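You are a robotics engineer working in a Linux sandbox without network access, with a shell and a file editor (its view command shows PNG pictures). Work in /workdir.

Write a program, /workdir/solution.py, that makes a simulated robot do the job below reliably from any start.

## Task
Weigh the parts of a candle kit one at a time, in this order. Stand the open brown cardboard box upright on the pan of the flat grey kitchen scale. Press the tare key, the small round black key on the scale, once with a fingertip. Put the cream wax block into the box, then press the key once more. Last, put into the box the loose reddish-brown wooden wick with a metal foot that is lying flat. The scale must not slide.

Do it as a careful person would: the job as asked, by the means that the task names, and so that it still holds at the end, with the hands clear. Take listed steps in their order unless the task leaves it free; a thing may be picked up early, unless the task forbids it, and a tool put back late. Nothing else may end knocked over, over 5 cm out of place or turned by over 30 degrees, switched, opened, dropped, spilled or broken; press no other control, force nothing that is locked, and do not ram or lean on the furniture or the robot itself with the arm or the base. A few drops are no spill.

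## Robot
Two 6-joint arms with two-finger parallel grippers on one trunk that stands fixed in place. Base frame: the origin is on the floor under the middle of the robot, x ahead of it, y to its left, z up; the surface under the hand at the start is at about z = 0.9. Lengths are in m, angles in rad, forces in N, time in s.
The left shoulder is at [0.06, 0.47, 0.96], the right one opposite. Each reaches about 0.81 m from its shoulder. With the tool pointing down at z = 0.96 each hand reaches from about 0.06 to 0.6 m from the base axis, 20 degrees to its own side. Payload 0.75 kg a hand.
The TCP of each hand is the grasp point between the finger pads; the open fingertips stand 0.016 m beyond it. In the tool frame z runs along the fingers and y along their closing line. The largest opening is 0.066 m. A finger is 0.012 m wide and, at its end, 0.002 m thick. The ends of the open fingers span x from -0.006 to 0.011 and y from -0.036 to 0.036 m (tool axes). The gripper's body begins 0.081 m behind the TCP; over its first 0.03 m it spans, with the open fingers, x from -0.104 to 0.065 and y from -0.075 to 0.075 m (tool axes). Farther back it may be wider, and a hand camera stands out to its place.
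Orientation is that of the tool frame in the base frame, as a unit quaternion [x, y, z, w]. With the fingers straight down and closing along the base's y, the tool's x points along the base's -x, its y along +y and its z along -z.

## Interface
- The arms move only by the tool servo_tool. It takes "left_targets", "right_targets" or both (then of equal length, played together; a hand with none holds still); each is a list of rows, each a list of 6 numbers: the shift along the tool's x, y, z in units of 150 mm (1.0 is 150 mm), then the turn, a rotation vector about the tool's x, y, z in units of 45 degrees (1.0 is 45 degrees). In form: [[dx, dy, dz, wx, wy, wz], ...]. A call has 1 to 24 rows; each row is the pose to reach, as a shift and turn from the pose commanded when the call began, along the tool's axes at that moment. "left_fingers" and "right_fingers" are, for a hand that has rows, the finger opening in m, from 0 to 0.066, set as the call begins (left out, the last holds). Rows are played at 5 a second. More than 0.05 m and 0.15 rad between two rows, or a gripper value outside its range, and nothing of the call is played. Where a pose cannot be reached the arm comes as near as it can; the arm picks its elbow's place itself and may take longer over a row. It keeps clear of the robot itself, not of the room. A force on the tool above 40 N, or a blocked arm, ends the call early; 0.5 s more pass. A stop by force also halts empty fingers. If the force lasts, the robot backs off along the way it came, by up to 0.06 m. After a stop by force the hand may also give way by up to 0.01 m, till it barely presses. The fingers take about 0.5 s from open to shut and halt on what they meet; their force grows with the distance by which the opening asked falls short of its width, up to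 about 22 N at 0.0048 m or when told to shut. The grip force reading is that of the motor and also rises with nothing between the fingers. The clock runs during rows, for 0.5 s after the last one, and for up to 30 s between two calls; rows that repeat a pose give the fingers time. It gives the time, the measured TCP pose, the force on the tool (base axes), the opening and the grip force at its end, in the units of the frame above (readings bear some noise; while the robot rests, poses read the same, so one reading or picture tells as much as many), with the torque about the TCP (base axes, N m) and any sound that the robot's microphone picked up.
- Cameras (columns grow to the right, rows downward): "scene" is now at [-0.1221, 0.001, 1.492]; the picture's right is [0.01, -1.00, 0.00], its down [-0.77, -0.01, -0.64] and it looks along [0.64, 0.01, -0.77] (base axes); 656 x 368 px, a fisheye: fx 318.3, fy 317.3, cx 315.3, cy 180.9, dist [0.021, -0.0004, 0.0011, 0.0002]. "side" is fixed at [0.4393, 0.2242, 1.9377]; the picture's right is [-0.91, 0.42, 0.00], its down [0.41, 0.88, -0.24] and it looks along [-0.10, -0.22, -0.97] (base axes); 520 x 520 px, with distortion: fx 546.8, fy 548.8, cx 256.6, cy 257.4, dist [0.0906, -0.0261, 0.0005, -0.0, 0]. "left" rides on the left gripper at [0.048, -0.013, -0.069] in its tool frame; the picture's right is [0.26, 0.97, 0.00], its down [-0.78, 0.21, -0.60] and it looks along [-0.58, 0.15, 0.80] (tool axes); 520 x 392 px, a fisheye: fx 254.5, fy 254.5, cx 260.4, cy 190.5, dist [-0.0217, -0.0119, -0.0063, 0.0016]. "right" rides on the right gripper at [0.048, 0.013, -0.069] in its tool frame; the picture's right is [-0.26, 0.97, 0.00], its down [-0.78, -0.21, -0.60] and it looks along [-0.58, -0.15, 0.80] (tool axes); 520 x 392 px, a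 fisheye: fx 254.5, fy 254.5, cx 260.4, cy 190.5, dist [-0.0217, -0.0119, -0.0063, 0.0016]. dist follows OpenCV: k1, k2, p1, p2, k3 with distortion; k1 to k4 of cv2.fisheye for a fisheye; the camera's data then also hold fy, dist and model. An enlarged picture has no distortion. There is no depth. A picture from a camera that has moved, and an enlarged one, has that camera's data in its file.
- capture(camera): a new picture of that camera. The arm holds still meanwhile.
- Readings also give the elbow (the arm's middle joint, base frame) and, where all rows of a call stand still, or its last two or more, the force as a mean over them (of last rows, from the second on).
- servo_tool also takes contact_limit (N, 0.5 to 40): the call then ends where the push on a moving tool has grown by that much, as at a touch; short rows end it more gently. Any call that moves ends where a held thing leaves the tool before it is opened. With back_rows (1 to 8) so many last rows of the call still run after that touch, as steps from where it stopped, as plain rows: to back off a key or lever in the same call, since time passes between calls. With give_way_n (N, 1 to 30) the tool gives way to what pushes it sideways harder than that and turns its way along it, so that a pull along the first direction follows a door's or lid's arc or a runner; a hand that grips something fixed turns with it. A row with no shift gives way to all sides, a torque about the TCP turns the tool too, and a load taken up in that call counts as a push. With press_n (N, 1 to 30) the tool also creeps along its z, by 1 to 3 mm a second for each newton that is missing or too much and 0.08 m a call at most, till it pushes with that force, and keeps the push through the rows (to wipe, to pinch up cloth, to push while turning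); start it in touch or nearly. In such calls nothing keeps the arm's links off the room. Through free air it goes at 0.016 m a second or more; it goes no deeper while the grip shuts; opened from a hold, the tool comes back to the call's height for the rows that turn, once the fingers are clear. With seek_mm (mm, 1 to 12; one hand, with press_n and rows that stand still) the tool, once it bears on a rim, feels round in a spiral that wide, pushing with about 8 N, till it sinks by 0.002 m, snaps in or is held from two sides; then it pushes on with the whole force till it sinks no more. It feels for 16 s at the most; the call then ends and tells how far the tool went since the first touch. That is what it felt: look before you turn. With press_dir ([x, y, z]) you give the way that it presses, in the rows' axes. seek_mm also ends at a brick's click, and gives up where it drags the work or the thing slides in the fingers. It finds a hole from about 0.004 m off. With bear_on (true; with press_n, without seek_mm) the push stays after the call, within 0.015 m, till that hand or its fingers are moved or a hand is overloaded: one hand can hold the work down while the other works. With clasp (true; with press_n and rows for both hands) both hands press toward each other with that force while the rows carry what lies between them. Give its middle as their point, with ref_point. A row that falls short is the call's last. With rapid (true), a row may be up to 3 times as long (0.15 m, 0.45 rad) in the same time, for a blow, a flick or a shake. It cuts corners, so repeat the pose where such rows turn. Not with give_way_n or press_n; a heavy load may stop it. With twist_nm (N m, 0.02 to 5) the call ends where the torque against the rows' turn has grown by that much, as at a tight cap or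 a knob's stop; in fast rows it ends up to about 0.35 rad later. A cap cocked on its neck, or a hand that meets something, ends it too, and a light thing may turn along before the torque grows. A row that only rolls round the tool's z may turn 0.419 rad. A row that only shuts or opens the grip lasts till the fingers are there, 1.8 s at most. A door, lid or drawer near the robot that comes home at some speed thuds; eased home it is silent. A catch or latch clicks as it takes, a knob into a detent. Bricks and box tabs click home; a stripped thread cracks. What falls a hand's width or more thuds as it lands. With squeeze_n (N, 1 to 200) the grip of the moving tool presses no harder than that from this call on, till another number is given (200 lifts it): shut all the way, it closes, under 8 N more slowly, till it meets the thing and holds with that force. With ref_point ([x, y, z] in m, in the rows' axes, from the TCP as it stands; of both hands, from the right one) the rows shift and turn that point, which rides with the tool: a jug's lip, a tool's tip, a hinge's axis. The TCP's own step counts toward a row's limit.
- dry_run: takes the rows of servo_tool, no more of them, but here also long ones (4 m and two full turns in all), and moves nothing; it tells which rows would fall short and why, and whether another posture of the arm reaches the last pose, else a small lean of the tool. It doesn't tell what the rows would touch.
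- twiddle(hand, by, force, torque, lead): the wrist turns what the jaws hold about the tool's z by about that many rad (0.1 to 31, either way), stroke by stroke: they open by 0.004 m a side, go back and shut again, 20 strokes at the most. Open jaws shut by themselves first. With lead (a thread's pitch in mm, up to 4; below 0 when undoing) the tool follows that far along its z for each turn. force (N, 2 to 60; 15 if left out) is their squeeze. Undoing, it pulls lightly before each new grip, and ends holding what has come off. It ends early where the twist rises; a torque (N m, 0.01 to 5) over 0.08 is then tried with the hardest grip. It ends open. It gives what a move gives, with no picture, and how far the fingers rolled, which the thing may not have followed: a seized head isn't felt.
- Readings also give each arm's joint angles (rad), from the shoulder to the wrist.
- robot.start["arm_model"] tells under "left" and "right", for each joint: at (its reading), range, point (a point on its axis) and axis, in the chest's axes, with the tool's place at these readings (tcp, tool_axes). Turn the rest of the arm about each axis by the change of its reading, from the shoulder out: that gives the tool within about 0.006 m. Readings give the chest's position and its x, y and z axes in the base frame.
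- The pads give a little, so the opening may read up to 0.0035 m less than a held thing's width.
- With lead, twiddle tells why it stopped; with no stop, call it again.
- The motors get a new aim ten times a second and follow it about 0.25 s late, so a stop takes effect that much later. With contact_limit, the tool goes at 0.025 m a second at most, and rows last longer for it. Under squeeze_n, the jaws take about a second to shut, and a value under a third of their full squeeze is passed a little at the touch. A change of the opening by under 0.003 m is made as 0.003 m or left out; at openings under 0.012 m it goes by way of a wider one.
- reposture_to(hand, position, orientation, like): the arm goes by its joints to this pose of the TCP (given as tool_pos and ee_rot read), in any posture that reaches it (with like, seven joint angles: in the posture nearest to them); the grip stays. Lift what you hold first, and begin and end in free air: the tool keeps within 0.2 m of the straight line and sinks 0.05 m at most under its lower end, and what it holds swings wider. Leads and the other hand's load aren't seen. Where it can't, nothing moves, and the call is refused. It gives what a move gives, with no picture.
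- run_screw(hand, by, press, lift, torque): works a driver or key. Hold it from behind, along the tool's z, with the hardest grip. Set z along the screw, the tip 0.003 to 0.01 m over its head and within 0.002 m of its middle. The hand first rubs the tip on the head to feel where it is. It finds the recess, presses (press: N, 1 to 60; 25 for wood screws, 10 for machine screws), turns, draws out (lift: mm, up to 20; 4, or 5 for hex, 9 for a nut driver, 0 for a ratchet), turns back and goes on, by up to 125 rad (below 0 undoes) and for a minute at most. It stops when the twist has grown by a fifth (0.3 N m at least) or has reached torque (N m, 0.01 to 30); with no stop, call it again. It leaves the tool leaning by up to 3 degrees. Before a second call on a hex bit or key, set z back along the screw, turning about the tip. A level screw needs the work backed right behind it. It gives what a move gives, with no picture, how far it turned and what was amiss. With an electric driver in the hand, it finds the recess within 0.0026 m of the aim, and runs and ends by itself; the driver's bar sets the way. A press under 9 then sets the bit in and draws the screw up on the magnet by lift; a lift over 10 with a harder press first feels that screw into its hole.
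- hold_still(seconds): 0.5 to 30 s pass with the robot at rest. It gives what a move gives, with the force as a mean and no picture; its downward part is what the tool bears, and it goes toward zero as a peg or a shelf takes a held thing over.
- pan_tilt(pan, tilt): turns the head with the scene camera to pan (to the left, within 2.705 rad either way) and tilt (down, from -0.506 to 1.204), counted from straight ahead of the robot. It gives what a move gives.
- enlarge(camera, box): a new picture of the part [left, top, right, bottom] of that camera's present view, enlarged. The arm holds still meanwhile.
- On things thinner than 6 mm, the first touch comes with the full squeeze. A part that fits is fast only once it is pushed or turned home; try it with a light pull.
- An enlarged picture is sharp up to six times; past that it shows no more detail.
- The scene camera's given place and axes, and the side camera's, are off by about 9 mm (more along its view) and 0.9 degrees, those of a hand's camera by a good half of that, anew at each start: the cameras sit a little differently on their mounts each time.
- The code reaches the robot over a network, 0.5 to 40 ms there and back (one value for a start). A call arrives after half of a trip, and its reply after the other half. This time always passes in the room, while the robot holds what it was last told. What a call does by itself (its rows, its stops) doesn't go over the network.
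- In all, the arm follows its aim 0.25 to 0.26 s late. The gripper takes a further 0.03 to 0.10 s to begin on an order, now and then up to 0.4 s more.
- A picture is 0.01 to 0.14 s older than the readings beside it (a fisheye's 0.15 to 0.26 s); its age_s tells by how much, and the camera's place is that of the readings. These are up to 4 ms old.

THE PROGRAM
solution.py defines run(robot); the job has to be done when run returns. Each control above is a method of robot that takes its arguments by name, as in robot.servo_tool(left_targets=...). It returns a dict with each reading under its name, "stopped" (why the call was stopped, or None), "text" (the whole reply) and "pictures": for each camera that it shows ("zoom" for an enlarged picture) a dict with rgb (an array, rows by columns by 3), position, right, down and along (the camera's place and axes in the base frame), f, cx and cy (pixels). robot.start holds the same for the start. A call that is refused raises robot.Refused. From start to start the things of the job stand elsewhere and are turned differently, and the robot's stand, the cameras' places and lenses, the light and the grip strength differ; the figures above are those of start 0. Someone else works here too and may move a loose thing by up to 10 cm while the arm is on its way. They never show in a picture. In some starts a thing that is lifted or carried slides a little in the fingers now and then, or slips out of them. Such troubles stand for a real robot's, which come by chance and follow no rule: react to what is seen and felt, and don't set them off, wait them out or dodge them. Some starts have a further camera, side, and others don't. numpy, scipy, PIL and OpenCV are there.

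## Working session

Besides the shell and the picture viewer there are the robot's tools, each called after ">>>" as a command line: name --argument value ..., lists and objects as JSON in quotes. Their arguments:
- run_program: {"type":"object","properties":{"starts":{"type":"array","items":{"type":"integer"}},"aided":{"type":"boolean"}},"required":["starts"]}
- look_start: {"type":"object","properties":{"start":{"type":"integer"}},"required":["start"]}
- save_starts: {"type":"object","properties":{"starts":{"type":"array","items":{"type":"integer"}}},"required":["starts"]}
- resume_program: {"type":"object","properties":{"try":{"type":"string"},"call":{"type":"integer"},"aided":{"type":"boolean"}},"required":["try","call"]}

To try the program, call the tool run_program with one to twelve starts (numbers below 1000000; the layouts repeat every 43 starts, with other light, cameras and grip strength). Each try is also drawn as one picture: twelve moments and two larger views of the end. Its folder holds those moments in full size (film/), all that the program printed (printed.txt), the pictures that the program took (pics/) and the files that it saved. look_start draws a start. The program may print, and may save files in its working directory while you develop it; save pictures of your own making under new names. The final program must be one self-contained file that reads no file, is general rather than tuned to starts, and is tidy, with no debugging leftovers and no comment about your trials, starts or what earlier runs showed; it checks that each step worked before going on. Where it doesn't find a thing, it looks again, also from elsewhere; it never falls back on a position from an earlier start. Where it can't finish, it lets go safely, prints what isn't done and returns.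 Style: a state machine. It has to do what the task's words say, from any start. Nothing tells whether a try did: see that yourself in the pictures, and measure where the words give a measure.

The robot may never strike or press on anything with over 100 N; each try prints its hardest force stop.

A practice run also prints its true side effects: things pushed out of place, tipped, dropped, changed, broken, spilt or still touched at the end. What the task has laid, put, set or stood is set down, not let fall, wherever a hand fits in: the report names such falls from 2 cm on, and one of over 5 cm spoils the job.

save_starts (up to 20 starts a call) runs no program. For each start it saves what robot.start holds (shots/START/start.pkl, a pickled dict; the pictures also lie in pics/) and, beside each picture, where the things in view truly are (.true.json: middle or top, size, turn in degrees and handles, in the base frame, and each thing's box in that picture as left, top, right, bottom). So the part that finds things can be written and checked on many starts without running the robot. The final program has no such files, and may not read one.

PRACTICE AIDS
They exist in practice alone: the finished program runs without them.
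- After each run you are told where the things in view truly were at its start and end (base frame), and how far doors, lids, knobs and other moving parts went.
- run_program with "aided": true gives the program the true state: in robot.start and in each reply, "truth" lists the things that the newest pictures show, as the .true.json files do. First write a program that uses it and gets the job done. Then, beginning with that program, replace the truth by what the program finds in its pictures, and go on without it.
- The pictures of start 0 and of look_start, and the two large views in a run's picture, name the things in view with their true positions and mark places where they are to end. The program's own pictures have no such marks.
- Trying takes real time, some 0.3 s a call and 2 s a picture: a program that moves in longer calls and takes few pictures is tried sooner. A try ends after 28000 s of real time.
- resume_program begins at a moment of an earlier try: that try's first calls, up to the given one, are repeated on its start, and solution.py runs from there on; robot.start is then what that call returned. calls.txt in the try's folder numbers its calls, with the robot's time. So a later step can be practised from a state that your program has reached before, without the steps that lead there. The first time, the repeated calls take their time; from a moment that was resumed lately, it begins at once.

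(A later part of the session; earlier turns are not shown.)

```bash
cd /workdir && cat dev/p1_geometry.py
```

```text
"""Weigh a candle kit: box on the scale, tare, wax into the box, tare, wick into the box.

The job is a state machine (class Job). Below it are
  - a map that holds the things' poses and the errors of the cameras and arms, fitted to outlines in pictures,
  - a planner that searches for hand poses that are in reach and clear of the things,
  - a driver that plays joint paths and makes up for the joints' friction.
Poses are 4 x 4 matrices, or stacks of them; lengths are in m and angles in rad.
"""
import math

import cv2
import numpy as np
from numpy.linalg import inv, norm
from scipy.ndimage import map_coordinates
from scipy.spatial.transform import Rotation

# ---------------------------------------------------------------- sizes of the things and of the hand

TABLE = 0.9
BOX_SIDE, BOX_HEIGHT, BOX_WALL = 0.125, 0.09, 0.0025
SCALE_SIZE = np.array([0.17, 0.22, 0.018])
PAN_MIDDLE, PAN_SIZE = np.array([0.0, 0.018, 0.018]), np.array([0.146, 0.14])
KEY_TOP, KEY_RADIUS = np.array([0.055, -0.086, 0.021]), 0.009
DISPLAY_MIDDLE, DISPLAY_SIZE = np.array([0.0, -0.086, 0.018]), np.array([0.06, 0.024])
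WAX_SIZE = np.array([0.07, 0.05, 0.028])
WICK_LENGTH, WICK_WIDTH, WICK_THICKNESS = 0.127, 0.013, 0.0015
FOOT_SIZE = np.array([0.004, 0.019, 0.015])

OPEN = 0.066
FINGERTIP = np.array([0.0036, 0.0, 0.016])
PINCH = np.array([0.003, 0.0, 0.010])
# Cross-sections of a finger: z, then its span in x, then its span in y counted from the pad.
FINGER_SECTIONS = np.array([[16, -1.3, 8.6, 0, 1.65], [-15, -12.1, 14.8, 2.9, 15.1], [-27, -18.5, 19.5, 4, 21],
                            [-37, -23, 23.5, 5, 25], [-48, -28, 27, 6, 26.5], [-57, -21, 22, 6, 26.5],
                            [-72, -21, 21, 6, 26.5]]) / 1000


# ---------------------------------------------------------------- geometry

def shift(x=0.0, y=0.0, z=0.0):
    x, y, z = np.broadcast_arrays(x, y, z)
    pose = np.tile(np.eye(4), x.shape + (1, 1))
    pose[..., 0, 3], pose[..., 1, 3], pose[..., 2, 3] = x, y, z
    return pose


def turn(axis, angle):
    angle = np.asarray(angle, float)
    i, j = {"x": (1, 2), "y": (2, 0), "z": (0, 1)}[axis]
    pose = np.tile(np.eye(4), angle.shape + (1, 1))
    pose[..., i, i] = pose[..., j, j] = np.cos(angle)
    pose[..., j, i], pose[..., i, j] = np.sin(angle), -np.sin(angle)
    return pose


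def make_pose(rotation, position):
    pose = np.eye(4)
    pose[:3, :3], pose[:3, 3] = rotation, position
    return pose


def nudge(six):
    """The pose of a shift and a rotation vector."""
    return make_pose(cv2.Rodrigues(np.array(six[3:], float))[0], six[:3])


def six_of(pose):
    return np.r_[pose[:3, 3], Rotation.from_matrix(pose[:3, :3]).as_rotvec()]


def moved(pose, by):
    """The pose shifted along the base's axes."""
    by = np.asarray(by, float)
    return shift(by[..., 0], by[..., 1], by[..., 2]) @ pose


def apply(pose, points):
    return np.asarray(points) @ np.swapaxes(pose[..., :3, :3], -1, -2) + (
        pose[..., None, :3, 3] if pose.ndim > 2 else pose[:3, 3])


def unit(vectors):
    return vectors / (norm(vectors, axis=-1, keepdims=True) + 1e-12)


def over(value, limit=0.0):
    return np.maximum(value - limit, 0.0)


def heading(pose):
    return math.atan2(pose[1, 0], pose[0, 0])


def wrap(angle, period=2 * math.pi):
    return (angle + period / 2) % period - period / 2


DOWN = turn("y", math.pi)


def leaning(azimuth, tilt, roll):
    """A tool that points down, leans out towards the azimuth, and has turned about the vertical by roll."""
    return turn("z", azimuth) @ turn("y", -tilt) @ turn("z", roll - azimuth) @ DOWN


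def slant(azimuth, tilt):
    """The upward direction that leans back from the azimuth by tilt."""
    return np.stack([-np.sin(tilt) * np.cos(azimuth), -np.sin(tilt) * np.sin(azimuth), np.cos(tilt)], -1)


def corners(size, middle=(0, 0, 0)):
    signs = np.array([[i, j, k] for i in (-1, 1) for j in (-1, 1) for k in (-1, 1)])
    return signs * np.asarray(size) / 2 + middle


def frame_points(size, middle=(0, 0, 0), spacing=0.008):
    """Points along the twelve edges of a cuboid."""
    ends = corners(size, middle)
    pairs = [(a, a | bit) for a in range(8) for bit in (1, 2, 4) if not a & bit]
    lines = [np.linspace(ends[a], ends[b], 2 + int(norm(ends[a] - ends[b]) / spacing)) for a, b in pairs]
    return np.unique(np.concatenate(lines).round(5), axis=0)


def finger_corners(opening, side, depths):
    x0, x1, y0, y1 = (np.interp(-np.asarray(depths), -FINGER_SECTIONS[:, 0], FINGER_SECTIONS[:, k]) for k in range(1, 5))
    return np.array([[x[n], side * (opening / 2 + y[n]), z] for n, z in enumerate(depths)
                     for x in (x0, x1) for y in (y0, y1)])


def finger_points(opening):
    return np.concatenate([finger_corners(opening, side, np.arange(0.016, -0.073, -0.008)) for side in (-1, 1)])


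def body_points(camera_side):
    """The rail, the hand camera with its stalk, the wrist and the bracket opposite the camera."""
    camera = np.array([0.053, 0.013 * camera_side, -0.082])
    bracket = shift(-0.088, 0, -0.117) @ turn("y", 0.42)
    return np.concatenate([
        frame_points([0.044, 0.152, 0.025], [0, 0, -0.0845]),
        camera + 0.013 * np.r_[np.eye(3), -np.eye(3), unit(corners([1, 1, 1]))],
        np.linspace([0.022, 0, -0.085], camera, 5),
        frame_points([0.06, 0.058, 0.1], [-0.009, 0, -0.15], 0.02),
        apply(bracket, frame_points([0.05, 0.048, 0.028], spacing=0.012)),
        np.linspace([-0.04, 0, -0.105], [-0.064, 0, -0.11], 4)])


BOX_POINTS = frame_points([BOX_SIDE, BOX_SIDE, BOX_HEIGHT], [0, 0, BOX_HEIGHT / 2], 0.02)
WAX_POINTS = frame_points(WAX_SIZE - 0.001, spacing=0.012)
FOOT_MIDDLE = np.array([(FOOT_SIZE[0] - WICK_LENGTH) / 2, 0, 0])
WICK_POINTS = np.r_[frame_points([WICK_LENGTH, WICK_WIDTH, 0], spacing=0.014), corners(FOOT_SIZE, FOOT_MIDDLE)]
POINTS = {"box": BOX_POINTS, "wax": WAX_POINTS, "wick": WICK_POINTS}


def cuboid_distance(points, size, middle=(0, 0, 0)):
    x, y, z = (np.abs(points[..., k] - np.float32(middle[k])) - np.float32(size[k] / 2) for k in range(3))
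    return np.sqrt(over(x) ** 2 + over(y) ** 2 + over(z) ** 2) + np.minimum(np.maximum(np.maximum(x, y), z), 0)


def wall_distance(points):
    across = np.abs(np.maximum(np.abs(points[..., 0]), np.abs(points[..., 1])) - (BOX_SIDE - BOX_WALL) / 2) - BOX_WALL / 2
    up = np.abs(points[..., 2] - BOX_HEIGHT / 2) - BOX_HEIGHT / 2
    return np.sqrt(over(across) ** 2 + over(up) ** 2) + np.minimum(np.maximum(across, up), 0)


DISTANCE = {
    "box": wall_distance,
    "scale": lambda points: cuboid_distance(points, SCALE_SIZE, [0, 0, SCALE_SIZE[2] / 2]),
    "wax": lambda points: cuboid_distance(points, WAX_SIZE),
    "wick": lambda points: cuboid_distance(points, [WICK_LENGTH, FOOT_SIZE[1], 0.008]),
}


def clearance(poses, points, things):
    """The least distance from points that ride on each pose to the things, given as {name: pose}."""
    least = np.full(poses.shape[:-2], 1.0)
    for name, pose in things.items():
        local = apply((inv(pose) @ poses).astype(np.float32), np.asarray(points, np.float32))
        least = np.minimum(least, DISTANCE[name](local).min(-1))
    return least


def lowest(poses, points):
    return (poses[..., 2, :3] @ points.T).min(-1) + poses[..., 2, 3]


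class Kinematics:
    """One arm. Its angles: azimuth, upper arm from the vertical, elbow bend, forearm roll, wrist pitch, tool roll."""
    LOW = np.array([-2.0, -1.2, 0.0, -1.9, 0.3, -2.85])
    HIGH = np.array([2.0, 1.37, 2.7, 1.9, 2.12, 2.85])

    def __init__(self, start, side):
        model = start["arm_model"][side]
        points = np.array(model["point"])
        self.shoulder = np.array(start["chest position"]) + points[1] @ np.array(start["chest axes"])
        self.upper, self.fore = norm(points[3] - points[1]), norm(points[5] - points[3])
        self.hand = norm(np.array(model["tcp"]) - points[5])

    def forward(self, q):
        q = np.moveaxis(np.asarray(q), -1, 0)
        return (shift(*self.shoulder) @ turn("z", q[0]) @ turn("y", q[1]) @ shift(z=self.upper) @ turn("y", q[2])
                @ shift(z=self.fore) @ turn("z", q[3]) @ turn("y", q[4]) @ turn("z", q[5]) @ shift(z=self.hand))

    def wrist(self, pose):
        return pose[..., :3, 3] - self.hand * pose[..., :3, 2] - self.shoulder

    def inverse(self, pose):
        wrist = self.wrist(pose)
        a, b = self.upper, self.fore
        azimuth = np.arctan2(wrist[..., 1], wrist[..., 0])
        bend = np.arccos(np.clip(((wrist ** 2).sum(-1) - a * a - b * b) / (2 * a * b), -1, 0.99))
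        upper = (np.arctan2(np.hypot(wrist[..., 0], wrist[..., 1]), wrist[..., 2])
                 - np.arctan2(b * np.sin(bend), a + b * np.cos(bend)))
        rest = turn("y", -upper - bend) @ turn("z", -azimuth) @ pose
        return np.stack([azimuth, upper, bend, np.arctan2(rest[..., 1, 2], rest[..., 0, 2]),
                         np.arccos(np.clip(rest[..., 2, 2], -1, 1)), np.arctan2(rest[..., 2, 1], -rest[..., 2, 0])], -1)

    def spare_reach(self, pose):
        return self.upper + self.fore - norm(self.wrist(pose), axis=-1)
```

```bash
cd /workdir && cat dev/p4_planner.py && cat tmp/plan_test.py
```

```text
# ---------------------------------------------------------------- planning

IMPOSSIBLE = 100.0


def search(cost, ranges, rng, draws=5000):
    """Random draws within the ranges, then hill climbing from the best of them. Returns parameters and cost."""
    low, high = np.array(ranges, float).T
    seeds = rng.uniform(low, high, (draws, len(low)))
    scores = cost(seeds.T)
    for keep, rounds, step in ((60, 6, 0.08), (20, 10, 0.04), (6, 12, 0.015), (2, 8, 0.006)):
        best = np.argsort(scores)[:keep]
        seeds, scores = seeds[best], scores[best]
        for _ in range(rounds):
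            shape = (keep, 480 // keep if keep > 6 else 50, len(low))
            jumps = rng.normal(size=shape) * (rng.random(shape) < 0.5) * rng.uniform(0.2, 1.5, shape[:2] + (1,))
            trials = np.clip(seeds[:, None] + jumps * step * (high - low), low, high)
            results = cost(trials.reshape(-1, len(low)).T).reshape(shape[:2])
            pick = results.argmin(1)
            better = results[range(keep), pick] < scores
            seeds[better], scores[better] = trials[range(keep), pick][better], results[range(keep), pick][better]
    best = scores.argmin()
    return seeds[best], scores[best]


def tightness(gap, wanted=0.010, least=0.002):
    """The cost of a gap: none from the wanted width on, prohibitive below the least."""
    return 4 * (np.minimum(over(wanted - gap), wanted) / (wanted - least)) ** 2 + (gap < least) * (
        IMPOSSIBLE + 5000 * (least - gap))


class Stroke:
    """A working pose of the tool, and the straight way out of it."""

    def __init__(self, pose, out):
        self.pose, self.out = pose, out

    def at(self, share):
        return moved(self.pose, self.out * share)

    def along(self, *shares):
        return np.stack([self.at(share) for share in shares])


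class Plan:
    def __init__(self, arm, cost, **parts):
        self.arm, self.cost = arm, cost
        self.__dict__.update(parts)


class Planner:
    """Finds strokes for one arm among the things, given as {name: pose}."""

    def __init__(self, arm, things):
        self.arm, self.things = arm, things
        self.rng = np.random.default_rng(0)

    def others(self, *names):
        return {name: pose for name, pose in self.things.items() if name not in names}

    def bearing(self, position):
        return math.atan2(*(position - self.arm.chain.shoulder)[1::-1])

    def solve(self, build, ranges):
        """The cheapest plan. build(parameters) gives the cost and the plan's parts, for one set or for many."""
        best, cost = search(lambda p: build(p)[0], ranges, self.rng)
        return Plan(self.arm, float(cost), **build(best)[1])

    def effort(self, poses):
        """The cost of poses (stacked along the first axis) for coming near the ends of the arm's reach."""
        chain = self.arm.chain
        q, spare = self.arm.angles_for(poses), self.arm.spare_reach(poses)
        beyond = over(0.009 - spare) + 0.1 * (over(q - chain.HIGH) + over(chain.LOW - q)).sum(-1)
        beyond = beyond.max(0) + 0.1 * over(np.ptp(q[..., 5], axis=0), 3.0)
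        return (np.minimum(over(0.022 - spare), 0.013).max(0) / 0.012) ** 2 + (beyond > 0) * (IMPOSSIBLE + 5000 * beyond)

    def crowding(self, poses, opening, things, wanted=0.012):
        """The cost of poses (stacked along the first axis) for bringing the hand near the things or the table."""
        body = self.arm.body
        gap = np.minimum(clearance(poses, finger_points(opening), things), clearance(poses, body, things) - 0.002)
        return tightness(gap.min(0), wanted) + tightness(lowest(poses, body).min(0) - TABLE, 0.03, 0.012)

    # -- the box

    def box_goal(self):
        """Where the box is to stand: squarely on the pan, as far from the key as the pan allows."""
        room = (PAN_SIZE - BOX_SIDE) / 2 - 0.003
        return self.things["scale"] @ shift(*PAN_MIDDLE) @ shift(-room[0] / 2, room[1])

    def move_box(self):
        """A grip on one wall of the box, which serves both where it stands and on the pan."""
        box, goal = self.things["box"], self.box_goal()

        def build(p):
            wall, quarter, flip, along, tilt, lean_from, lean_to = p
            grip = (turn("z", np.floor(wall) * math.pi / 2) @ shift(along, (BOX_SIDE - BOX_WALL) / 2, BOX_HEIGHT - 0.02)
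                    @ turn("y", tilt) @ turn("z", np.floor(flip) * math.pi) @ DOWN @ shift(*-PINCH))
            end = goal @ turn("z", np.floor(quarter) * math.pi / 2)
            take = Stroke(box @ grip, 0.06 * slant(self.bearing(box[:3, 3]), lean_from))
            put = Stroke(end @ grip, 0.055 * slant(self.bearing(goal[:3, 3]), lean_to))
            cost = self.effort(take.along(0, 1)) + self.effort(put.along(0, 1))
            cost += tightness(clearance(grip, self.arm.body, {"box": np.eye(4)}), 0.015, 0.005)
            cost += tightness(clearance(grip, finger_points(0.03), {"box": np.eye(4)}), 0.01, 0.004)
            cost += (along / 0.03) ** 2 + (tilt / 0.7) ** 2 + 2 * (lean_from ** 2 + lean_to ** 2)
            cost += 0.3 * np.abs(self.arm.angles_for(take.pose) - self.arm.angles_for(put.pose))[..., 5]
            return cost, dict(grip=grip, take=take, put=put)

        return self.solve(build, [(0, 3.99), (0, 3.99), (0, 1.99), (-0.04, 0.04), (-0.95, 0.95), (0, 0.6), (0, 0.6)])

    # -- the key

    def press_key(self):
        """Shut fingers, with their lowest corner on the middle of the key."""
        key = apply(self.things["scale"], KEY_TOP)
        tip = np.concatenate([finger_corners(0.0, side, [FINGERTIP[2]]) for side in (-1, 1)])
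        bearing = self.bearing(key)

        def build(p):
            azimuth, tilt, roll, way, lean = p
            pose = leaning(bearing + azimuth, tilt, bearing + roll)
            ends = apply(pose, tip)
            weights = np.exp(-(ends[..., 2:] - ends[..., 2:].min(-2, keepdims=True)) / 0.001)
            pose = moved(pose, key - (ends * weights).sum(-2) / weights.sum(-2))
            stroke = Stroke(moved(pose, [0, 0, 0.008]), 0.085 * slant(bearing + way, lean))
            poses = np.concatenate([moved(pose, [0, 0, -0.004])[None], stroke.along(0, 0.3, 0.6, 1)])
            cost = self.effort(poses) + self.crowding(poses, 0.0, self.others("scale"), 0.016)
            cost += tightness(clearance(pose, self.arm.body, {"scale": self.things["scale"]}), 0.02, 0.008)
            cost += tightness(self.arm.forearm_clearance(pose, self.things["box"]), 0.02, 0.005)
            cost += self.hidden(stroke.at(0.25), key, 0.0) + (tilt / 0.7) ** 2 + 0.3 * lean ** 2 + 0.02 * roll ** 2
            return cost, dict(press=stroke, on_key=pose)

        return self.solve(build, [(-2, 2), (0, 1.05), (-3.1, 3.1), (-2, 2), (0, 1.0)])

    def hidden(self, poses, point, opening):
        """The cost of a point being out of the hand camera's sight: off its picture, or behind fingers or box."""
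        eyes = poses @ self.arm.camera
        seen = apply(inv(eyes), np.asarray(point)[None])[..., 0, :]
        right, down = np.arctan2(seen[..., 0], seen[..., 2]), np.arctan2(seen[..., 1], seen[..., 2])
        off = over(np.abs(right), 0.6) + over(-down, 0.58) + over(down, -0.26 if opening < 0.03 else -0.15)
        line = np.linspace(eyes[..., :3, 3], np.broadcast_to(point, eyes.shape[:-2] + (3,)), 20)[:-1]
        box = apply(inv(self.things["box"]), line)
        blocked = over(0.006 - cuboid_distance(box, [BOX_SIDE, BOX_SIDE, BOX_HEIGHT], [0, 0, BOX_HEIGHT / 2]).min(0))
        return np.minimum(10 * off + 300 * blocked, 3.0)

    # -- the wax and the wick

    GRIP_RANGES = {"wax": [(0, 1.99), (-0.018, 0.018), (-0.9, 0.9), (-0.3, 0.3)],
                   "wick": [(0, 1.99), (-0.048, -0.015), (-0.9, 0.9), (-0.02, 0.02)]}
    TAKE_OPENING = {"wax": OPEN, "wick": 0.036}
    HELD_OPENING = {"wax": WAX_SIZE[1] + 0.004, "wick": WICK_WIDTH + 0.008}

    def take(self, name, pose, p):
        """A grip across a lying thing. Returns its cost, its stroke, and the tool's pose in the held thing's frame."""
        flip, along, tilt, bank = p
        level = shift(*pose[:3, 3]) @ turn("z", lying_heading(name, pose))
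        spot = level @ shift(along, 0, 0.001)
        tool = turn("y", tilt) @ turn("z", np.floor(flip) * math.pi) @ DOWN @ shift(*-PINCH)
        grasp = spot @ turn("x", bank) @ tool
        floor = lowest(pose, POINTS[name]) + (0.004 if name == "wax" else 0.0)
        rise = floor - lowest(grasp, finger_points(self.TAKE_OPENING[name]))
        rise = over(rise) if name == "wax" else rise
        grasp = moved(grasp, rise[..., None] * [0, 0, 1])
        stroke = Stroke(grasp, 0.06 * unit([0, 0, 0.5] - grasp[..., :3, 2]))
        poses = stroke.along(0, 0.5, 1)
        cost = self.effort(poses) + self.crowding(poses, self.TAKE_OPENING[name], self.others(name), 0.008)
        cost += (bank / 0.13) ** 2 + (tilt / 0.9) ** 2 + 0.05 * np.abs(self.arm.angles_for(grasp)[..., 5])
        cost += (along / 0.02) ** 2 if name == "wax" else ((along + 0.045) / 0.03) ** 2
        return cost, stroke, inv(pose) @ spot @ shift(z=rise * 0.5 if name == "wax" else rise) @ tool

    PUT_RANGES = {"wax": [(-0.03, 0.03), (-0.03, 0.03), (0, 0.035), (-3.2, 3.2), (-0.9, 0.9), (-0.5, 0.5), (0, 0.7)],
                  "wick": [(-0.02, 0.02), (-0.02, 0.02), (0, 0.04), (-3.2, 3.2), (-0.8, 0.8), (-0.8, 0.8), (0, 0.7)]}

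    def put_in(self, name, grip, p):
        """A release in the box. Returns its cost, its stroke and how far the thing's middle sinks after it."""
        x, y, gap, yaw, slope, bank, lean = p
        box, points = self.things["box"], POINTS[name]
        attitude = turn("z", yaw) @ turn("y", slope) @ turn("x", bank)
        thing = box @ shift(x, y, BOX_WALL - lowest(attitude, points)) @ attitude
        floor = box[2, 3] + BOX_WALL
        rest = floor + (WAX_SIZE[2] / 2 if name == "wax" else 0.004)
        if name == "wick" and "wax" in self.things:
            top = -lowest(turn("x", math.pi) @ self.things["wax"], WAX_POINTS)
            placed = apply(thing, points)
            beside = DISTANCE["wax"](apply(inv(self.things["wax"]), placed * [1, 1, 0] + [0, 0, self.things["wax"][2, 3]]))
            rise = (over(top - placed[..., 2]) * (beside < 0.004)).max(-1)
            thing = moved(thing, rise[..., None] * [0, 0, 1])
            middle = np.abs(points[:, 0] + 0.01) < 0.012
            rest = rest + (top - rest) * np.clip(0.6 - beside[..., middle].min(-1) / 0.02, 0, 1)
        thing = moved(thing, gap[..., None] * [0, 0, 1])
        fall = thing[..., 2, 3] - rest
        direction = slant(self.bearing(box[:3, 3]), lean)
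        rise = over(box[2, 3] + BOX_HEIGHT + 0.015 - lowest(thing, points))
        stroke = Stroke(thing @ grip, direction * (rise / direction[..., 2])[..., None])
        poses = stroke.along(0, 0.2, 0.45, 0.7, 1)
        obstacles = {key: self.things[key] for key in ("box", "wax") if key != name and key in self.things}
        cost = self.effort(poses[[0, -1]]) + self.crowding(poses[:4], self.HELD_OPENING[name], obstacles, 0.009)
        cost += tightness(clearance(poses[:4] @ inv(grip), points, {"box": box}).min(0), 0.009)
        cost += 2 * (fall / 0.02) ** 2 + 3 * over(fall, 0.016) / 0.005 + (fall > 0.042) * IMPOSSIBLE
        cost += (x * x + y * y) / 0.03 ** 2 + (bank / 0.6) ** 2 + 0.5 * (slope / 0.8) ** 2
        return cost, stroke, fall

    def move_into_box(self, name):
        def build(p):
            take_cost, take, grip = self.take(name, self.things[name], p[:4])
            put_cost, put, fall = self.put_in(name, grip, p[4:])
            return take_cost + put_cost, dict(take=take, grip=grip, put=put, fall=fall, tc=take_cost, pc=put_cost, p=p)

        return self.solve(build, self.GRIP_RANGES[name] + self.PUT_RANGES[name])


def lying_heading(name, pose):
    return heading(pose)
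import sys,json,glob,pickle,time
for f in('p1_geometry','p4_planner'): exec(open(f'dev/{f}.py').read())
np.set_printoptions(precision=2,suppress=True,linewidth=200)
class A:
    def __init__(s,st,side):
        s.side=side; s.chain=Kinematics(st,side); s.body=body_points(-1 if side=='left' else 1)
        p=st['pictures'][side]; s.camera=inv(make_pose(Rotation.from_quat(st[side+'_ee_rot']).as_matrix(),st[side+'_tool_pos']))@make_pose(np.column_stack([p['right'],p['down'],p['along']]),p['position'])
    def angles_for(s,T): return s.chain.inverse(T)
    def spare_reach(s,T): return s.chain.spare_reach(T)
    def forearm_clearance(s,T,box):
        q=s.angles_for(T); q0=q[...,0]; e=s.chain.shoulder+s.chain.upper*np.stack([np.sin(q[...,1])*np.cos(q0),np.sin(q[...,1])*np.sin(q0),np.cos(q[...,1])],-1)
        return wall_distance(apply(inv(box),np.linspace(s.chain.wrist(T)+s.chain.shoulder,e,12))).min(0)-.04
def truth(s):
    th={}
    for f in glob.glob(f'shots/{s}/pics/*.true.json'):
        for t in json.load(open(f))['things']: th[t['name']]=t
    g=lambda n,z,dy=0: shift(*th[n]['centre'][:2],z)@turn('z',math.radians(th[n]['yaw']+dy))
    return dict(box=g('open gift box',.9),scale=g('kitchen scale',.9),wax=g('wax block',.914),wick=g('spare wooden wick',.904,90)@turn('y',.053))
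def tilt(T): return math.degrees(math.acos(-T[2,2]))
if __name__=='__main__':
  what=sys.argv[1]
  for s in map(int,sys.argv[2:]):
    st=pickle.load(open(f'shots/{s}/start.pkl','rb')); th=truth(s); arms=[A(st,h) for h in('left','right')]; t=time.time(); out=f'{s:2d}'
    goal=Planner(arms[0],th).box_goal()
    for a in arms:
        if what=='box':
            p=Planner(a,th).move_box(); out+=f' | box {a.side[0]} {p.cost:5.1f} t{tilt(p.take.pose):3.0f}'
            t2=dict(th,box=goal); p=Planner(a,t2).press_key(); c=min(clearance(p.on_key,finger_points(0),{'box':goal}),clearance(p.on_key,a.body,{'box':goal})); out+=f' key {p.cost:5.1f} t{tilt(p.on_key):3.0f} c{c*1000:3.0f}'
        else:
            t2=dict(th,box=goal)
            if what=='wick': t2['wax']=goal@shift(z=.0165)
            p=Planner(a,t2).move_into_box(what); c=clearance(p.put.along(0,.2,.45),np.r_[finger_points(Planner.HELD_OPENING[what]),a.body],{'box':goal}).min()
            out+=f' | {a.side[0]} take {p.tc:4.0f} t{tilt(p.take.pose):3.0f} b{math.degrees(p.p[3]):3.0f} put {p.pc:4.0f} t{tilt(p.put.pose):3.0f} sl{math.degrees(p.p[8]):3.0f} fall{p.fall*1000:3.0f} c{c*1000:3.0f}'
    print(out,f'{time.time()-t:.1f}s',flush=True)
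```

```bash
cd /workdir && cat dev/base0.py dev/base1.py dev/vis0.py dev/vis1.py && cat solution.py | tail -50
```

```text
import math, pickle, time
import numpy as np, cv2
from scipy.spatial.transform import Rotation as Rot

def pose(R=None,p=None):
    T=np.eye(4)
    if R is not None: T[:3,:3]=R
    if p is not None: T[:3,3]=p
    return T
def rv(v): return Rot.from_rotvec(v).as_matrix()
def rx(a): return rv([a,0,0])
def ry(a): return rv([0,a,0])
def rz(a): return rv([0,0,a])
inv=np.linalg.inv
DOWN=np.diag([-1.,1,-1])
def tool_rot(az,tilt,roll=0.):
    return rz(az)@ry(-tilt)@DOWN@rz(roll)
def reading(r,h): return pose(Rot.from_quat(r[h+'_ee_rot']).as_matrix(),r[h+'_tool_pos'])
class Hand:
    def __init__(s,robot,name):
        s.robot=robot; s.name=name; s.r=robot.start; s.cmd=reading(s.r,name)
    def go(s,T,fingers=None,step=0.04,astep=0.12,hold=1,**kw):
        D=inv(s.cmd)@T
        w=Rot.from_matrix(D[:3,:3]).as_rotvec()
        n=max(1,math.ceil(max(np.linalg.norm(D[:3,3])/step,np.linalg.norm(w)/astep)))
        way=[s.cmd@pose(rv(w*k/n),D[:3,3]*k/n) for k in range(1,n+1)]+[T]*hold
        while way:
            part,way=way[:24],way[24:]
            rows=[]
            for W in part:
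                D=inv(s.cmd)@W
                rows.append([float(x) for x in (*(D[:3,3]/.15),*(Rot.from_matrix(D[:3,:3]).as_rotvec()/(math.pi/4)))])
            a={s.name+'_targets':rows}
            if fingers is not None: a[s.name+'_fingers']=fingers
            s.r=s.robot.servo_tool(**a,**kw)
            s.cmd=part[-1]
            if s.r['stopped']: print('STOP',s.r['stopped']); break
        M=reading(s.r,s.name)
        print(s.name,'t',s.r['time'],'cmd',T[:3,3].round(4),'err mm',((M[:3,3]-T[:3,3])*1000).round(1),'deg',np.degrees(Rot.from_matrix(M[:3,:3]@T[:3,:3].T).as_rotvec()).round(1),'F',s.r[s.name+'_wrist_force'],'pics',list(s.r.get('pictures',{})))
        return s.r
LOG=[]
def log(tag,r):
    LOG.append((tag,r)); pickle.dump(LOG,open('log.pkl','wb'))
class Kin:
    def __init__(s,start,name):
        m=start['arm_model'][name]; P=np.array(m['point']); s.S=P[1]+np.array(start['chest position'])
        s.a=np.linalg.norm(P[3]-P[1]); s.b=np.linalg.norm(P[5]-P[3]); s.c=np.linalg.norm(np.array(m['tcp'])-P[5])
    def fk(s,q):
        R=rz(q[0])@ry(q[1]); p=s.S+R[:,2]*s.a; R=R@ry(q[2]); p=p+R[:,2]*s.b
        R=R@rz(q[3])@ry(q[4])@rz(q[5]); return pose(R,p+R[:,2]*s.c)
    def ik(s,T):
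        W=T[:3,3]-s.c*T[:3,2]-s.S; d=np.linalg.norm(W); az=math.atan2(W[1],W[0])
        e=math.acos(np.clip((d*d-s.a**2-s.b**2)/(2*s.a*s.b),-1,1))
        u=math.atan2(math.hypot(W[0],W[1]),W[2])-math.atan2(s.b*math.sin(e),s.a+s.b*math.cos(e))
        M=(rz(az)@ry(u+e)).T@T[:3,:3]
        return np.array([az,u,e,math.atan2(M[1,2],M[0,2]),math.acos(np.clip(M[2,2],-1,1)),math.atan2(M[2,1],-M[2,0])]),d
class JHand(Hand):
    def __init__(s,robot,name):
        super().__init__(robot,name); s.k=Kin(robot.start,name); s.q=s.k.ik(s.cmd)[0]
    def goq(s,q,fingers=None,hold=1,**kw):
        n=1
        while True:
            way=[s.k.fk(s.q+(q-s.q)*k/n) for k in range(n+1)]
            D=[inv(a)@b for a,b in zip(way,way[1:])]
            if all(np.linalg.norm(d[:3,3])<.04 and Rot.from_matrix(d[:3,:3]).magnitude()<.14 for d in D): break
            n+=1
        way=way[1:]+[way[-1]]*hold
        while way:
            part,way=way[:24],way[24:]; rows=[]
            for W in part:
                D=inv(s.cmd)@W
                rows.append([float(x) for x in (*(D[:3,3]/.15),*(Rot.from_matrix(D[:3,:3]).as_rotvec()/(math.pi/4)))])
            a={s.name+'_targets':rows}
            if fingers is not None: a[s.name+'_fingers']=fingers
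            s.r=s.robot.servo_tool(**a,**kw); s.cmd=part[-1]
            if s.r['stopped']: print('STOP',s.r['stopped'])
        s.q=q.copy(); s.r['qcmd']=q.copy(); s.r['hand']=s.name; s.r['qm']=s.k.ik(reading(s.r,s.name))[0]
        if 'short' in s.r['text']: print(s.r['text'])
        return s.r
    def to(s,T,**kw): return s.goq(s.k.ik(T)[0],**kw)
def log(tag,r): LOG.append((tag,r))
def dump(): pickle.dump(LOG,open('log.pkl','wb'))
from scipy.optimize import least_squares
from scipy.ndimage import map_coordinates, gaussian_filter
def apply(T,X): return np.asarray(X)@T[:3,:3].T+T[:3,3]
def unit(v): return v/np.linalg.norm(v,axis=-1,keepdims=True)
def flat(x,y,yaw,z=0.9): return pose(rz(yaw),[x,y,z])
class View:
    def __init__(s,p):
        s.rgb=np.asarray(p['rgb']); s.h,s.w=s.rgb.shape[:2]
        s.T=pose(Rot.from_matrix(np.column_stack([p['right'],p['down'],p['along']])).as_matrix(),p['position'])
        s.f=np.array([p['f'],p.get('fy',p['f'])]); s.c=np.array([p['cx'],p['cy']])
        s.th=np.linspace(0,1.5,1501); t=s.th; k=p.get('dist')
        if p.get('model')=='fisheye': s.rad=t*(1+k[0]*t**2+k[1]*t**4+k[2]*t**6+k[3]*t**8)
        elif k is not None:
            r=np.tan(t); s.rad=r*(1+k[0]*r**2+k[1]*r**4)
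        else: s.rad=np.tan(t)
        s.rad=np.maximum.accumulate(s.rad)
    def pix(s,Xc):
        r=np.hypot(Xc[...,0],Xc[...,1])+1e-12
        return s.c+s.f*Xc[...,:2]*(np.interp(np.arctan2(r,Xc[...,2]),s.th,s.rad)/r)[...,None]
    def rays(s,uv):
        d=(np.asarray(uv,float)-s.c)/s.f; r=np.linalg.norm(d,axis=-1)+1e-12; t=np.interp(r,s.rad,s.th)
        return np.concatenate([d*(np.sin(t)/r)[...,None],np.cos(t)[...,None]],-1)
    def project(s,X): return s.pix(apply(inv(s.T),X))
    def ground(s,uv,z):
        d=s.rays(uv)@s.T[:3,:3].T
        return s.T[:3,3]+d*((z-s.T[2,3])/np.minimum(d[...,2],-1e-3))[...,None]
def cuboid(a,b,z0,z1,cx=0,cy=0): return np.array([[cx+i*a/2,cy+j*b/2,z] for i in(-1,1) for j in(-1,1) for z in(z0,z1)])
def white(v):
    g=np.stack(np.meshgrid(np.linspace(.28,.7,30),np.linspace(-.5,.25,40),[.9]),-1).reshape(-1,3)
    uv=np.round(v.project(g)).astype(int); ok=(uv[:,0]>=0)&(uv[:,0]<v.w)&(uv[:,1]>=0)&(uv[:,1]<v.h)
    c=v.rgb[uv[ok,1],uv[ok,0]].astype(float); c=c[(c.min(1)>.7*c.max(1))&(c.min(1)>70)]
    l=c.mean(1); c=c[(l>np.percentile(l,50))&(l<=np.percentile(l,90))]
    return np.median(c,0)
FEAT={'brown':[1,0,-1],'green':[-.7,1,-.3],'dark':[-.33,-.34,-.33],'cream':[.3,.7,-1]}
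def feats(v):
    v.wb=v.rgb.astype('f4')/white(v).astype('f4')
    v.F={k:cv2.GaussianBlur(v.wb@np.array(w,'f4'),(0,0),.8) for k,w in FEAT.items()}
def outline(V):
    m=unit(V.mean(0)); e1=unit(np.cross(m,[0.3,1,0.1])); e2=np.cross(m,e1)
    P=np.stack([V@e1,V@e2],1)/np.maximum(V@m,1e-3)[:,None]
    return cv2.convexHull(P.astype('f4'),returnPoints=False)[:,0]
def edges(v,Tco,verts,feat,rng,thr,spacing=5):
    V=apply(Tco,verts); h=outline(V); out=[]; mid=V.mean(0)
    for i,j in zip(h,np.roll(h,-1)):
        n=max(1,int(np.linalg.norm(np.diff(v.pix(V[[i,j]]),axis=0))/spacing)); t=((np.arange(n)+.5)/n)[:,None]
        X=V[i]*(1-t)+V[j]*t; N=unit(np.cross(V[i],V[j])); 
        if N@mid>0: N=-N
        p=v.pix(X); d=unit(v.pix(X+1e-4*(V[j]-V[i]))-p); nn=np.stack([d[:,1],-d[:,0]],1); nn*=np.sign(np.sum(nn*(v.pix(X+1e-4*N)-p),1))[:,None]
        s=np.arange(-rng-3,rng+3.1,.5); Q=p[:,None]+nn[:,None]*s[:,None]
        prof=map_coordinates(v.F[feat],[Q[...,1],Q[...,0]],order=1,cval=np.nan)
        lum=-map_coordinates(v.F['dark'],[Q[...,1],Q[...,0]],order=1,cval=np.nan)
        g=np.nan_to_num(prof[:,:-6]-prof[:,6:]); 
        k=np.clip(g.argmax(1),3,g.shape[1]-4); a=np.arange(n); y0,y1,y2=g[a,k-2],g[a,k],g[a,k+2]
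        off=np.clip((y0-y2)/(2*(y0-2*y1+y2)-1e-9),-1,1)
        ok=(y1>thr)&(k==g.argmax(1))&(lum[a,np.minimum(k+9,len(s)-1)]>.3)
        if feat=='brown': ok&=prof[a,np.minimum(k+9,len(s)-1)]<.5*prof[a,np.maximum(k-3,0)]
        q=p+nn*(s[k+3]+off)[:,None]
        for r,qq in zip(v.rays(q[ok]),q[ok]): out.append((verts[i],verts[j],r,qq))
    return out
BOX=cuboid(.125,.125,0,.09)
DISP=cuboid(.06,.024,.018,.0182,0,-.086)
a_=np.arange(12)*math.pi/6
KEY=np.array([[.055+.0092*math.cos(a),-.086+.0092*math.sin(a),z] for a in a_ for z in(.018,.0205)])
def delta(x): return pose(rv(x[3:]),x[:3])
            D=[inv(a)@b for a,b in zip(way,way[1:])]
            if all(np.linalg.norm(d[:3,3])<.04 and Rot.from_matrix(d[:3,:3]).magnitude()<.14 for d in D): break
            n+=1
        way=way[1:]+[way[-1]]*hold
        while way:
            part,way=way[:24],way[24:]; rows=[]
            for W in part:
                D=inv(s.cmd)@W
                rows.append([float(x) for x in (*(D[:3,3]/.15),*(Rot.from_matrix(D[:3,:3]).as_rotvec()/(math.pi/4)))])
            a={s.name+'_targets':rows}
            if fingers is not None: a[s.name+'_fingers']=fingers
            s.r=s.robot.servo_tool(**a,**kw); s.cmd=part[-1]
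            if s.r['stopped']: print('STOP',s.r['stopped'])
        s.q=q.copy(); s.r['qcmd']=q.copy(); s.r['hand']=s.name; s.r['qm']=s.k.ik(reading(s.r,s.name))[0]
        if 'short' in s.r['text']: print(s.r['text'])
        return s.r
    def to(s,T,**kw): return s.goq(s.k.ik(T)[0],**kw)
def log(tag,r): LOG.append((tag,r))
def dump(): pickle.dump(LOG,open('log.pkl','wb'))
def run(robot):
    rng=np.random.default_rng(1)
    H={h:JHand(robot,h) for h in ('left','right')}
    log('start',robot.start)
    park={h:pose(tool_rot(0,0),[0.27,y,1.17]) for h,y in (('left',.47),('right',-.47))}
    for h in H: log('move',H[h].to(park[h]))
    r=robot.pan_tilt(pan=0.0,tilt=0.8)
    r=robot.capture(camera='scene'); log('scene',r)
    th={t['name']:t for t in r['truth']}
    log('zoom',robot.enlarge(camera='scene',box=[170,100,480,250]))
    B=np.array(th['open gift box']['centre']); S=np.array(th['kitchen scale']['centre'])
    for h,a in H.items():
        n=0
        while n<12:
            C=(B if n%2 else .5*(B+S)).copy(); C[2]=rng.uniform(1.09,1.14); C[:2]+=rng.uniform(-.04,.04,2)
            az=math.atan2(*(C-a.k.S)[1::-1])+rng.uniform(-.6,.6); tilt=rng.uniform(0,.8); roll=rng.uniform(-1,1) if n<8 else rng.uniform(2,2.8)
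            R=tool_rot(az,tilt,roll); look=R@np.array([.15,0,1.]); C[:2]-=look[:2]/abs(look[2])*.12
            T=pose(R,C); q,d=a.k.ik(T)
            if d>.598 or q[4]>2.15 or abs(q[5])>2.9 or q[1]>1.4 or C[0]>.55: continue
            log('move',a.goq(q,hold=2)); log('hand',robot.capture(camera=h)); n+=1
            if n in (3,):
                for ax in range(3):
                    for s in (.003,.003,.003,-.003,-.003,-.003,-.003,-.003,.006):
                        T=T.copy(); T[ax,3]+=s; log('step',a.to(T,hold=1))
                    log('hand',robot.capture(camera=h))
                for k in range(3):
                    r=robot.hold_still(seconds=2); r.update(qcmd=a.q,hand=h,qm=a.k.ik(reading(r,h))[0]); log('step',r)
        log('move',a.to(park[h]))
        for f in (.066,.03,0.):
            log('move',a.to(park[h],fingers=f,hold=4)); log('fing',robot.capture(camera=h)); log('fingz',robot.enlarge(camera=h,box=[140,90,380,250]))
    dump()
```

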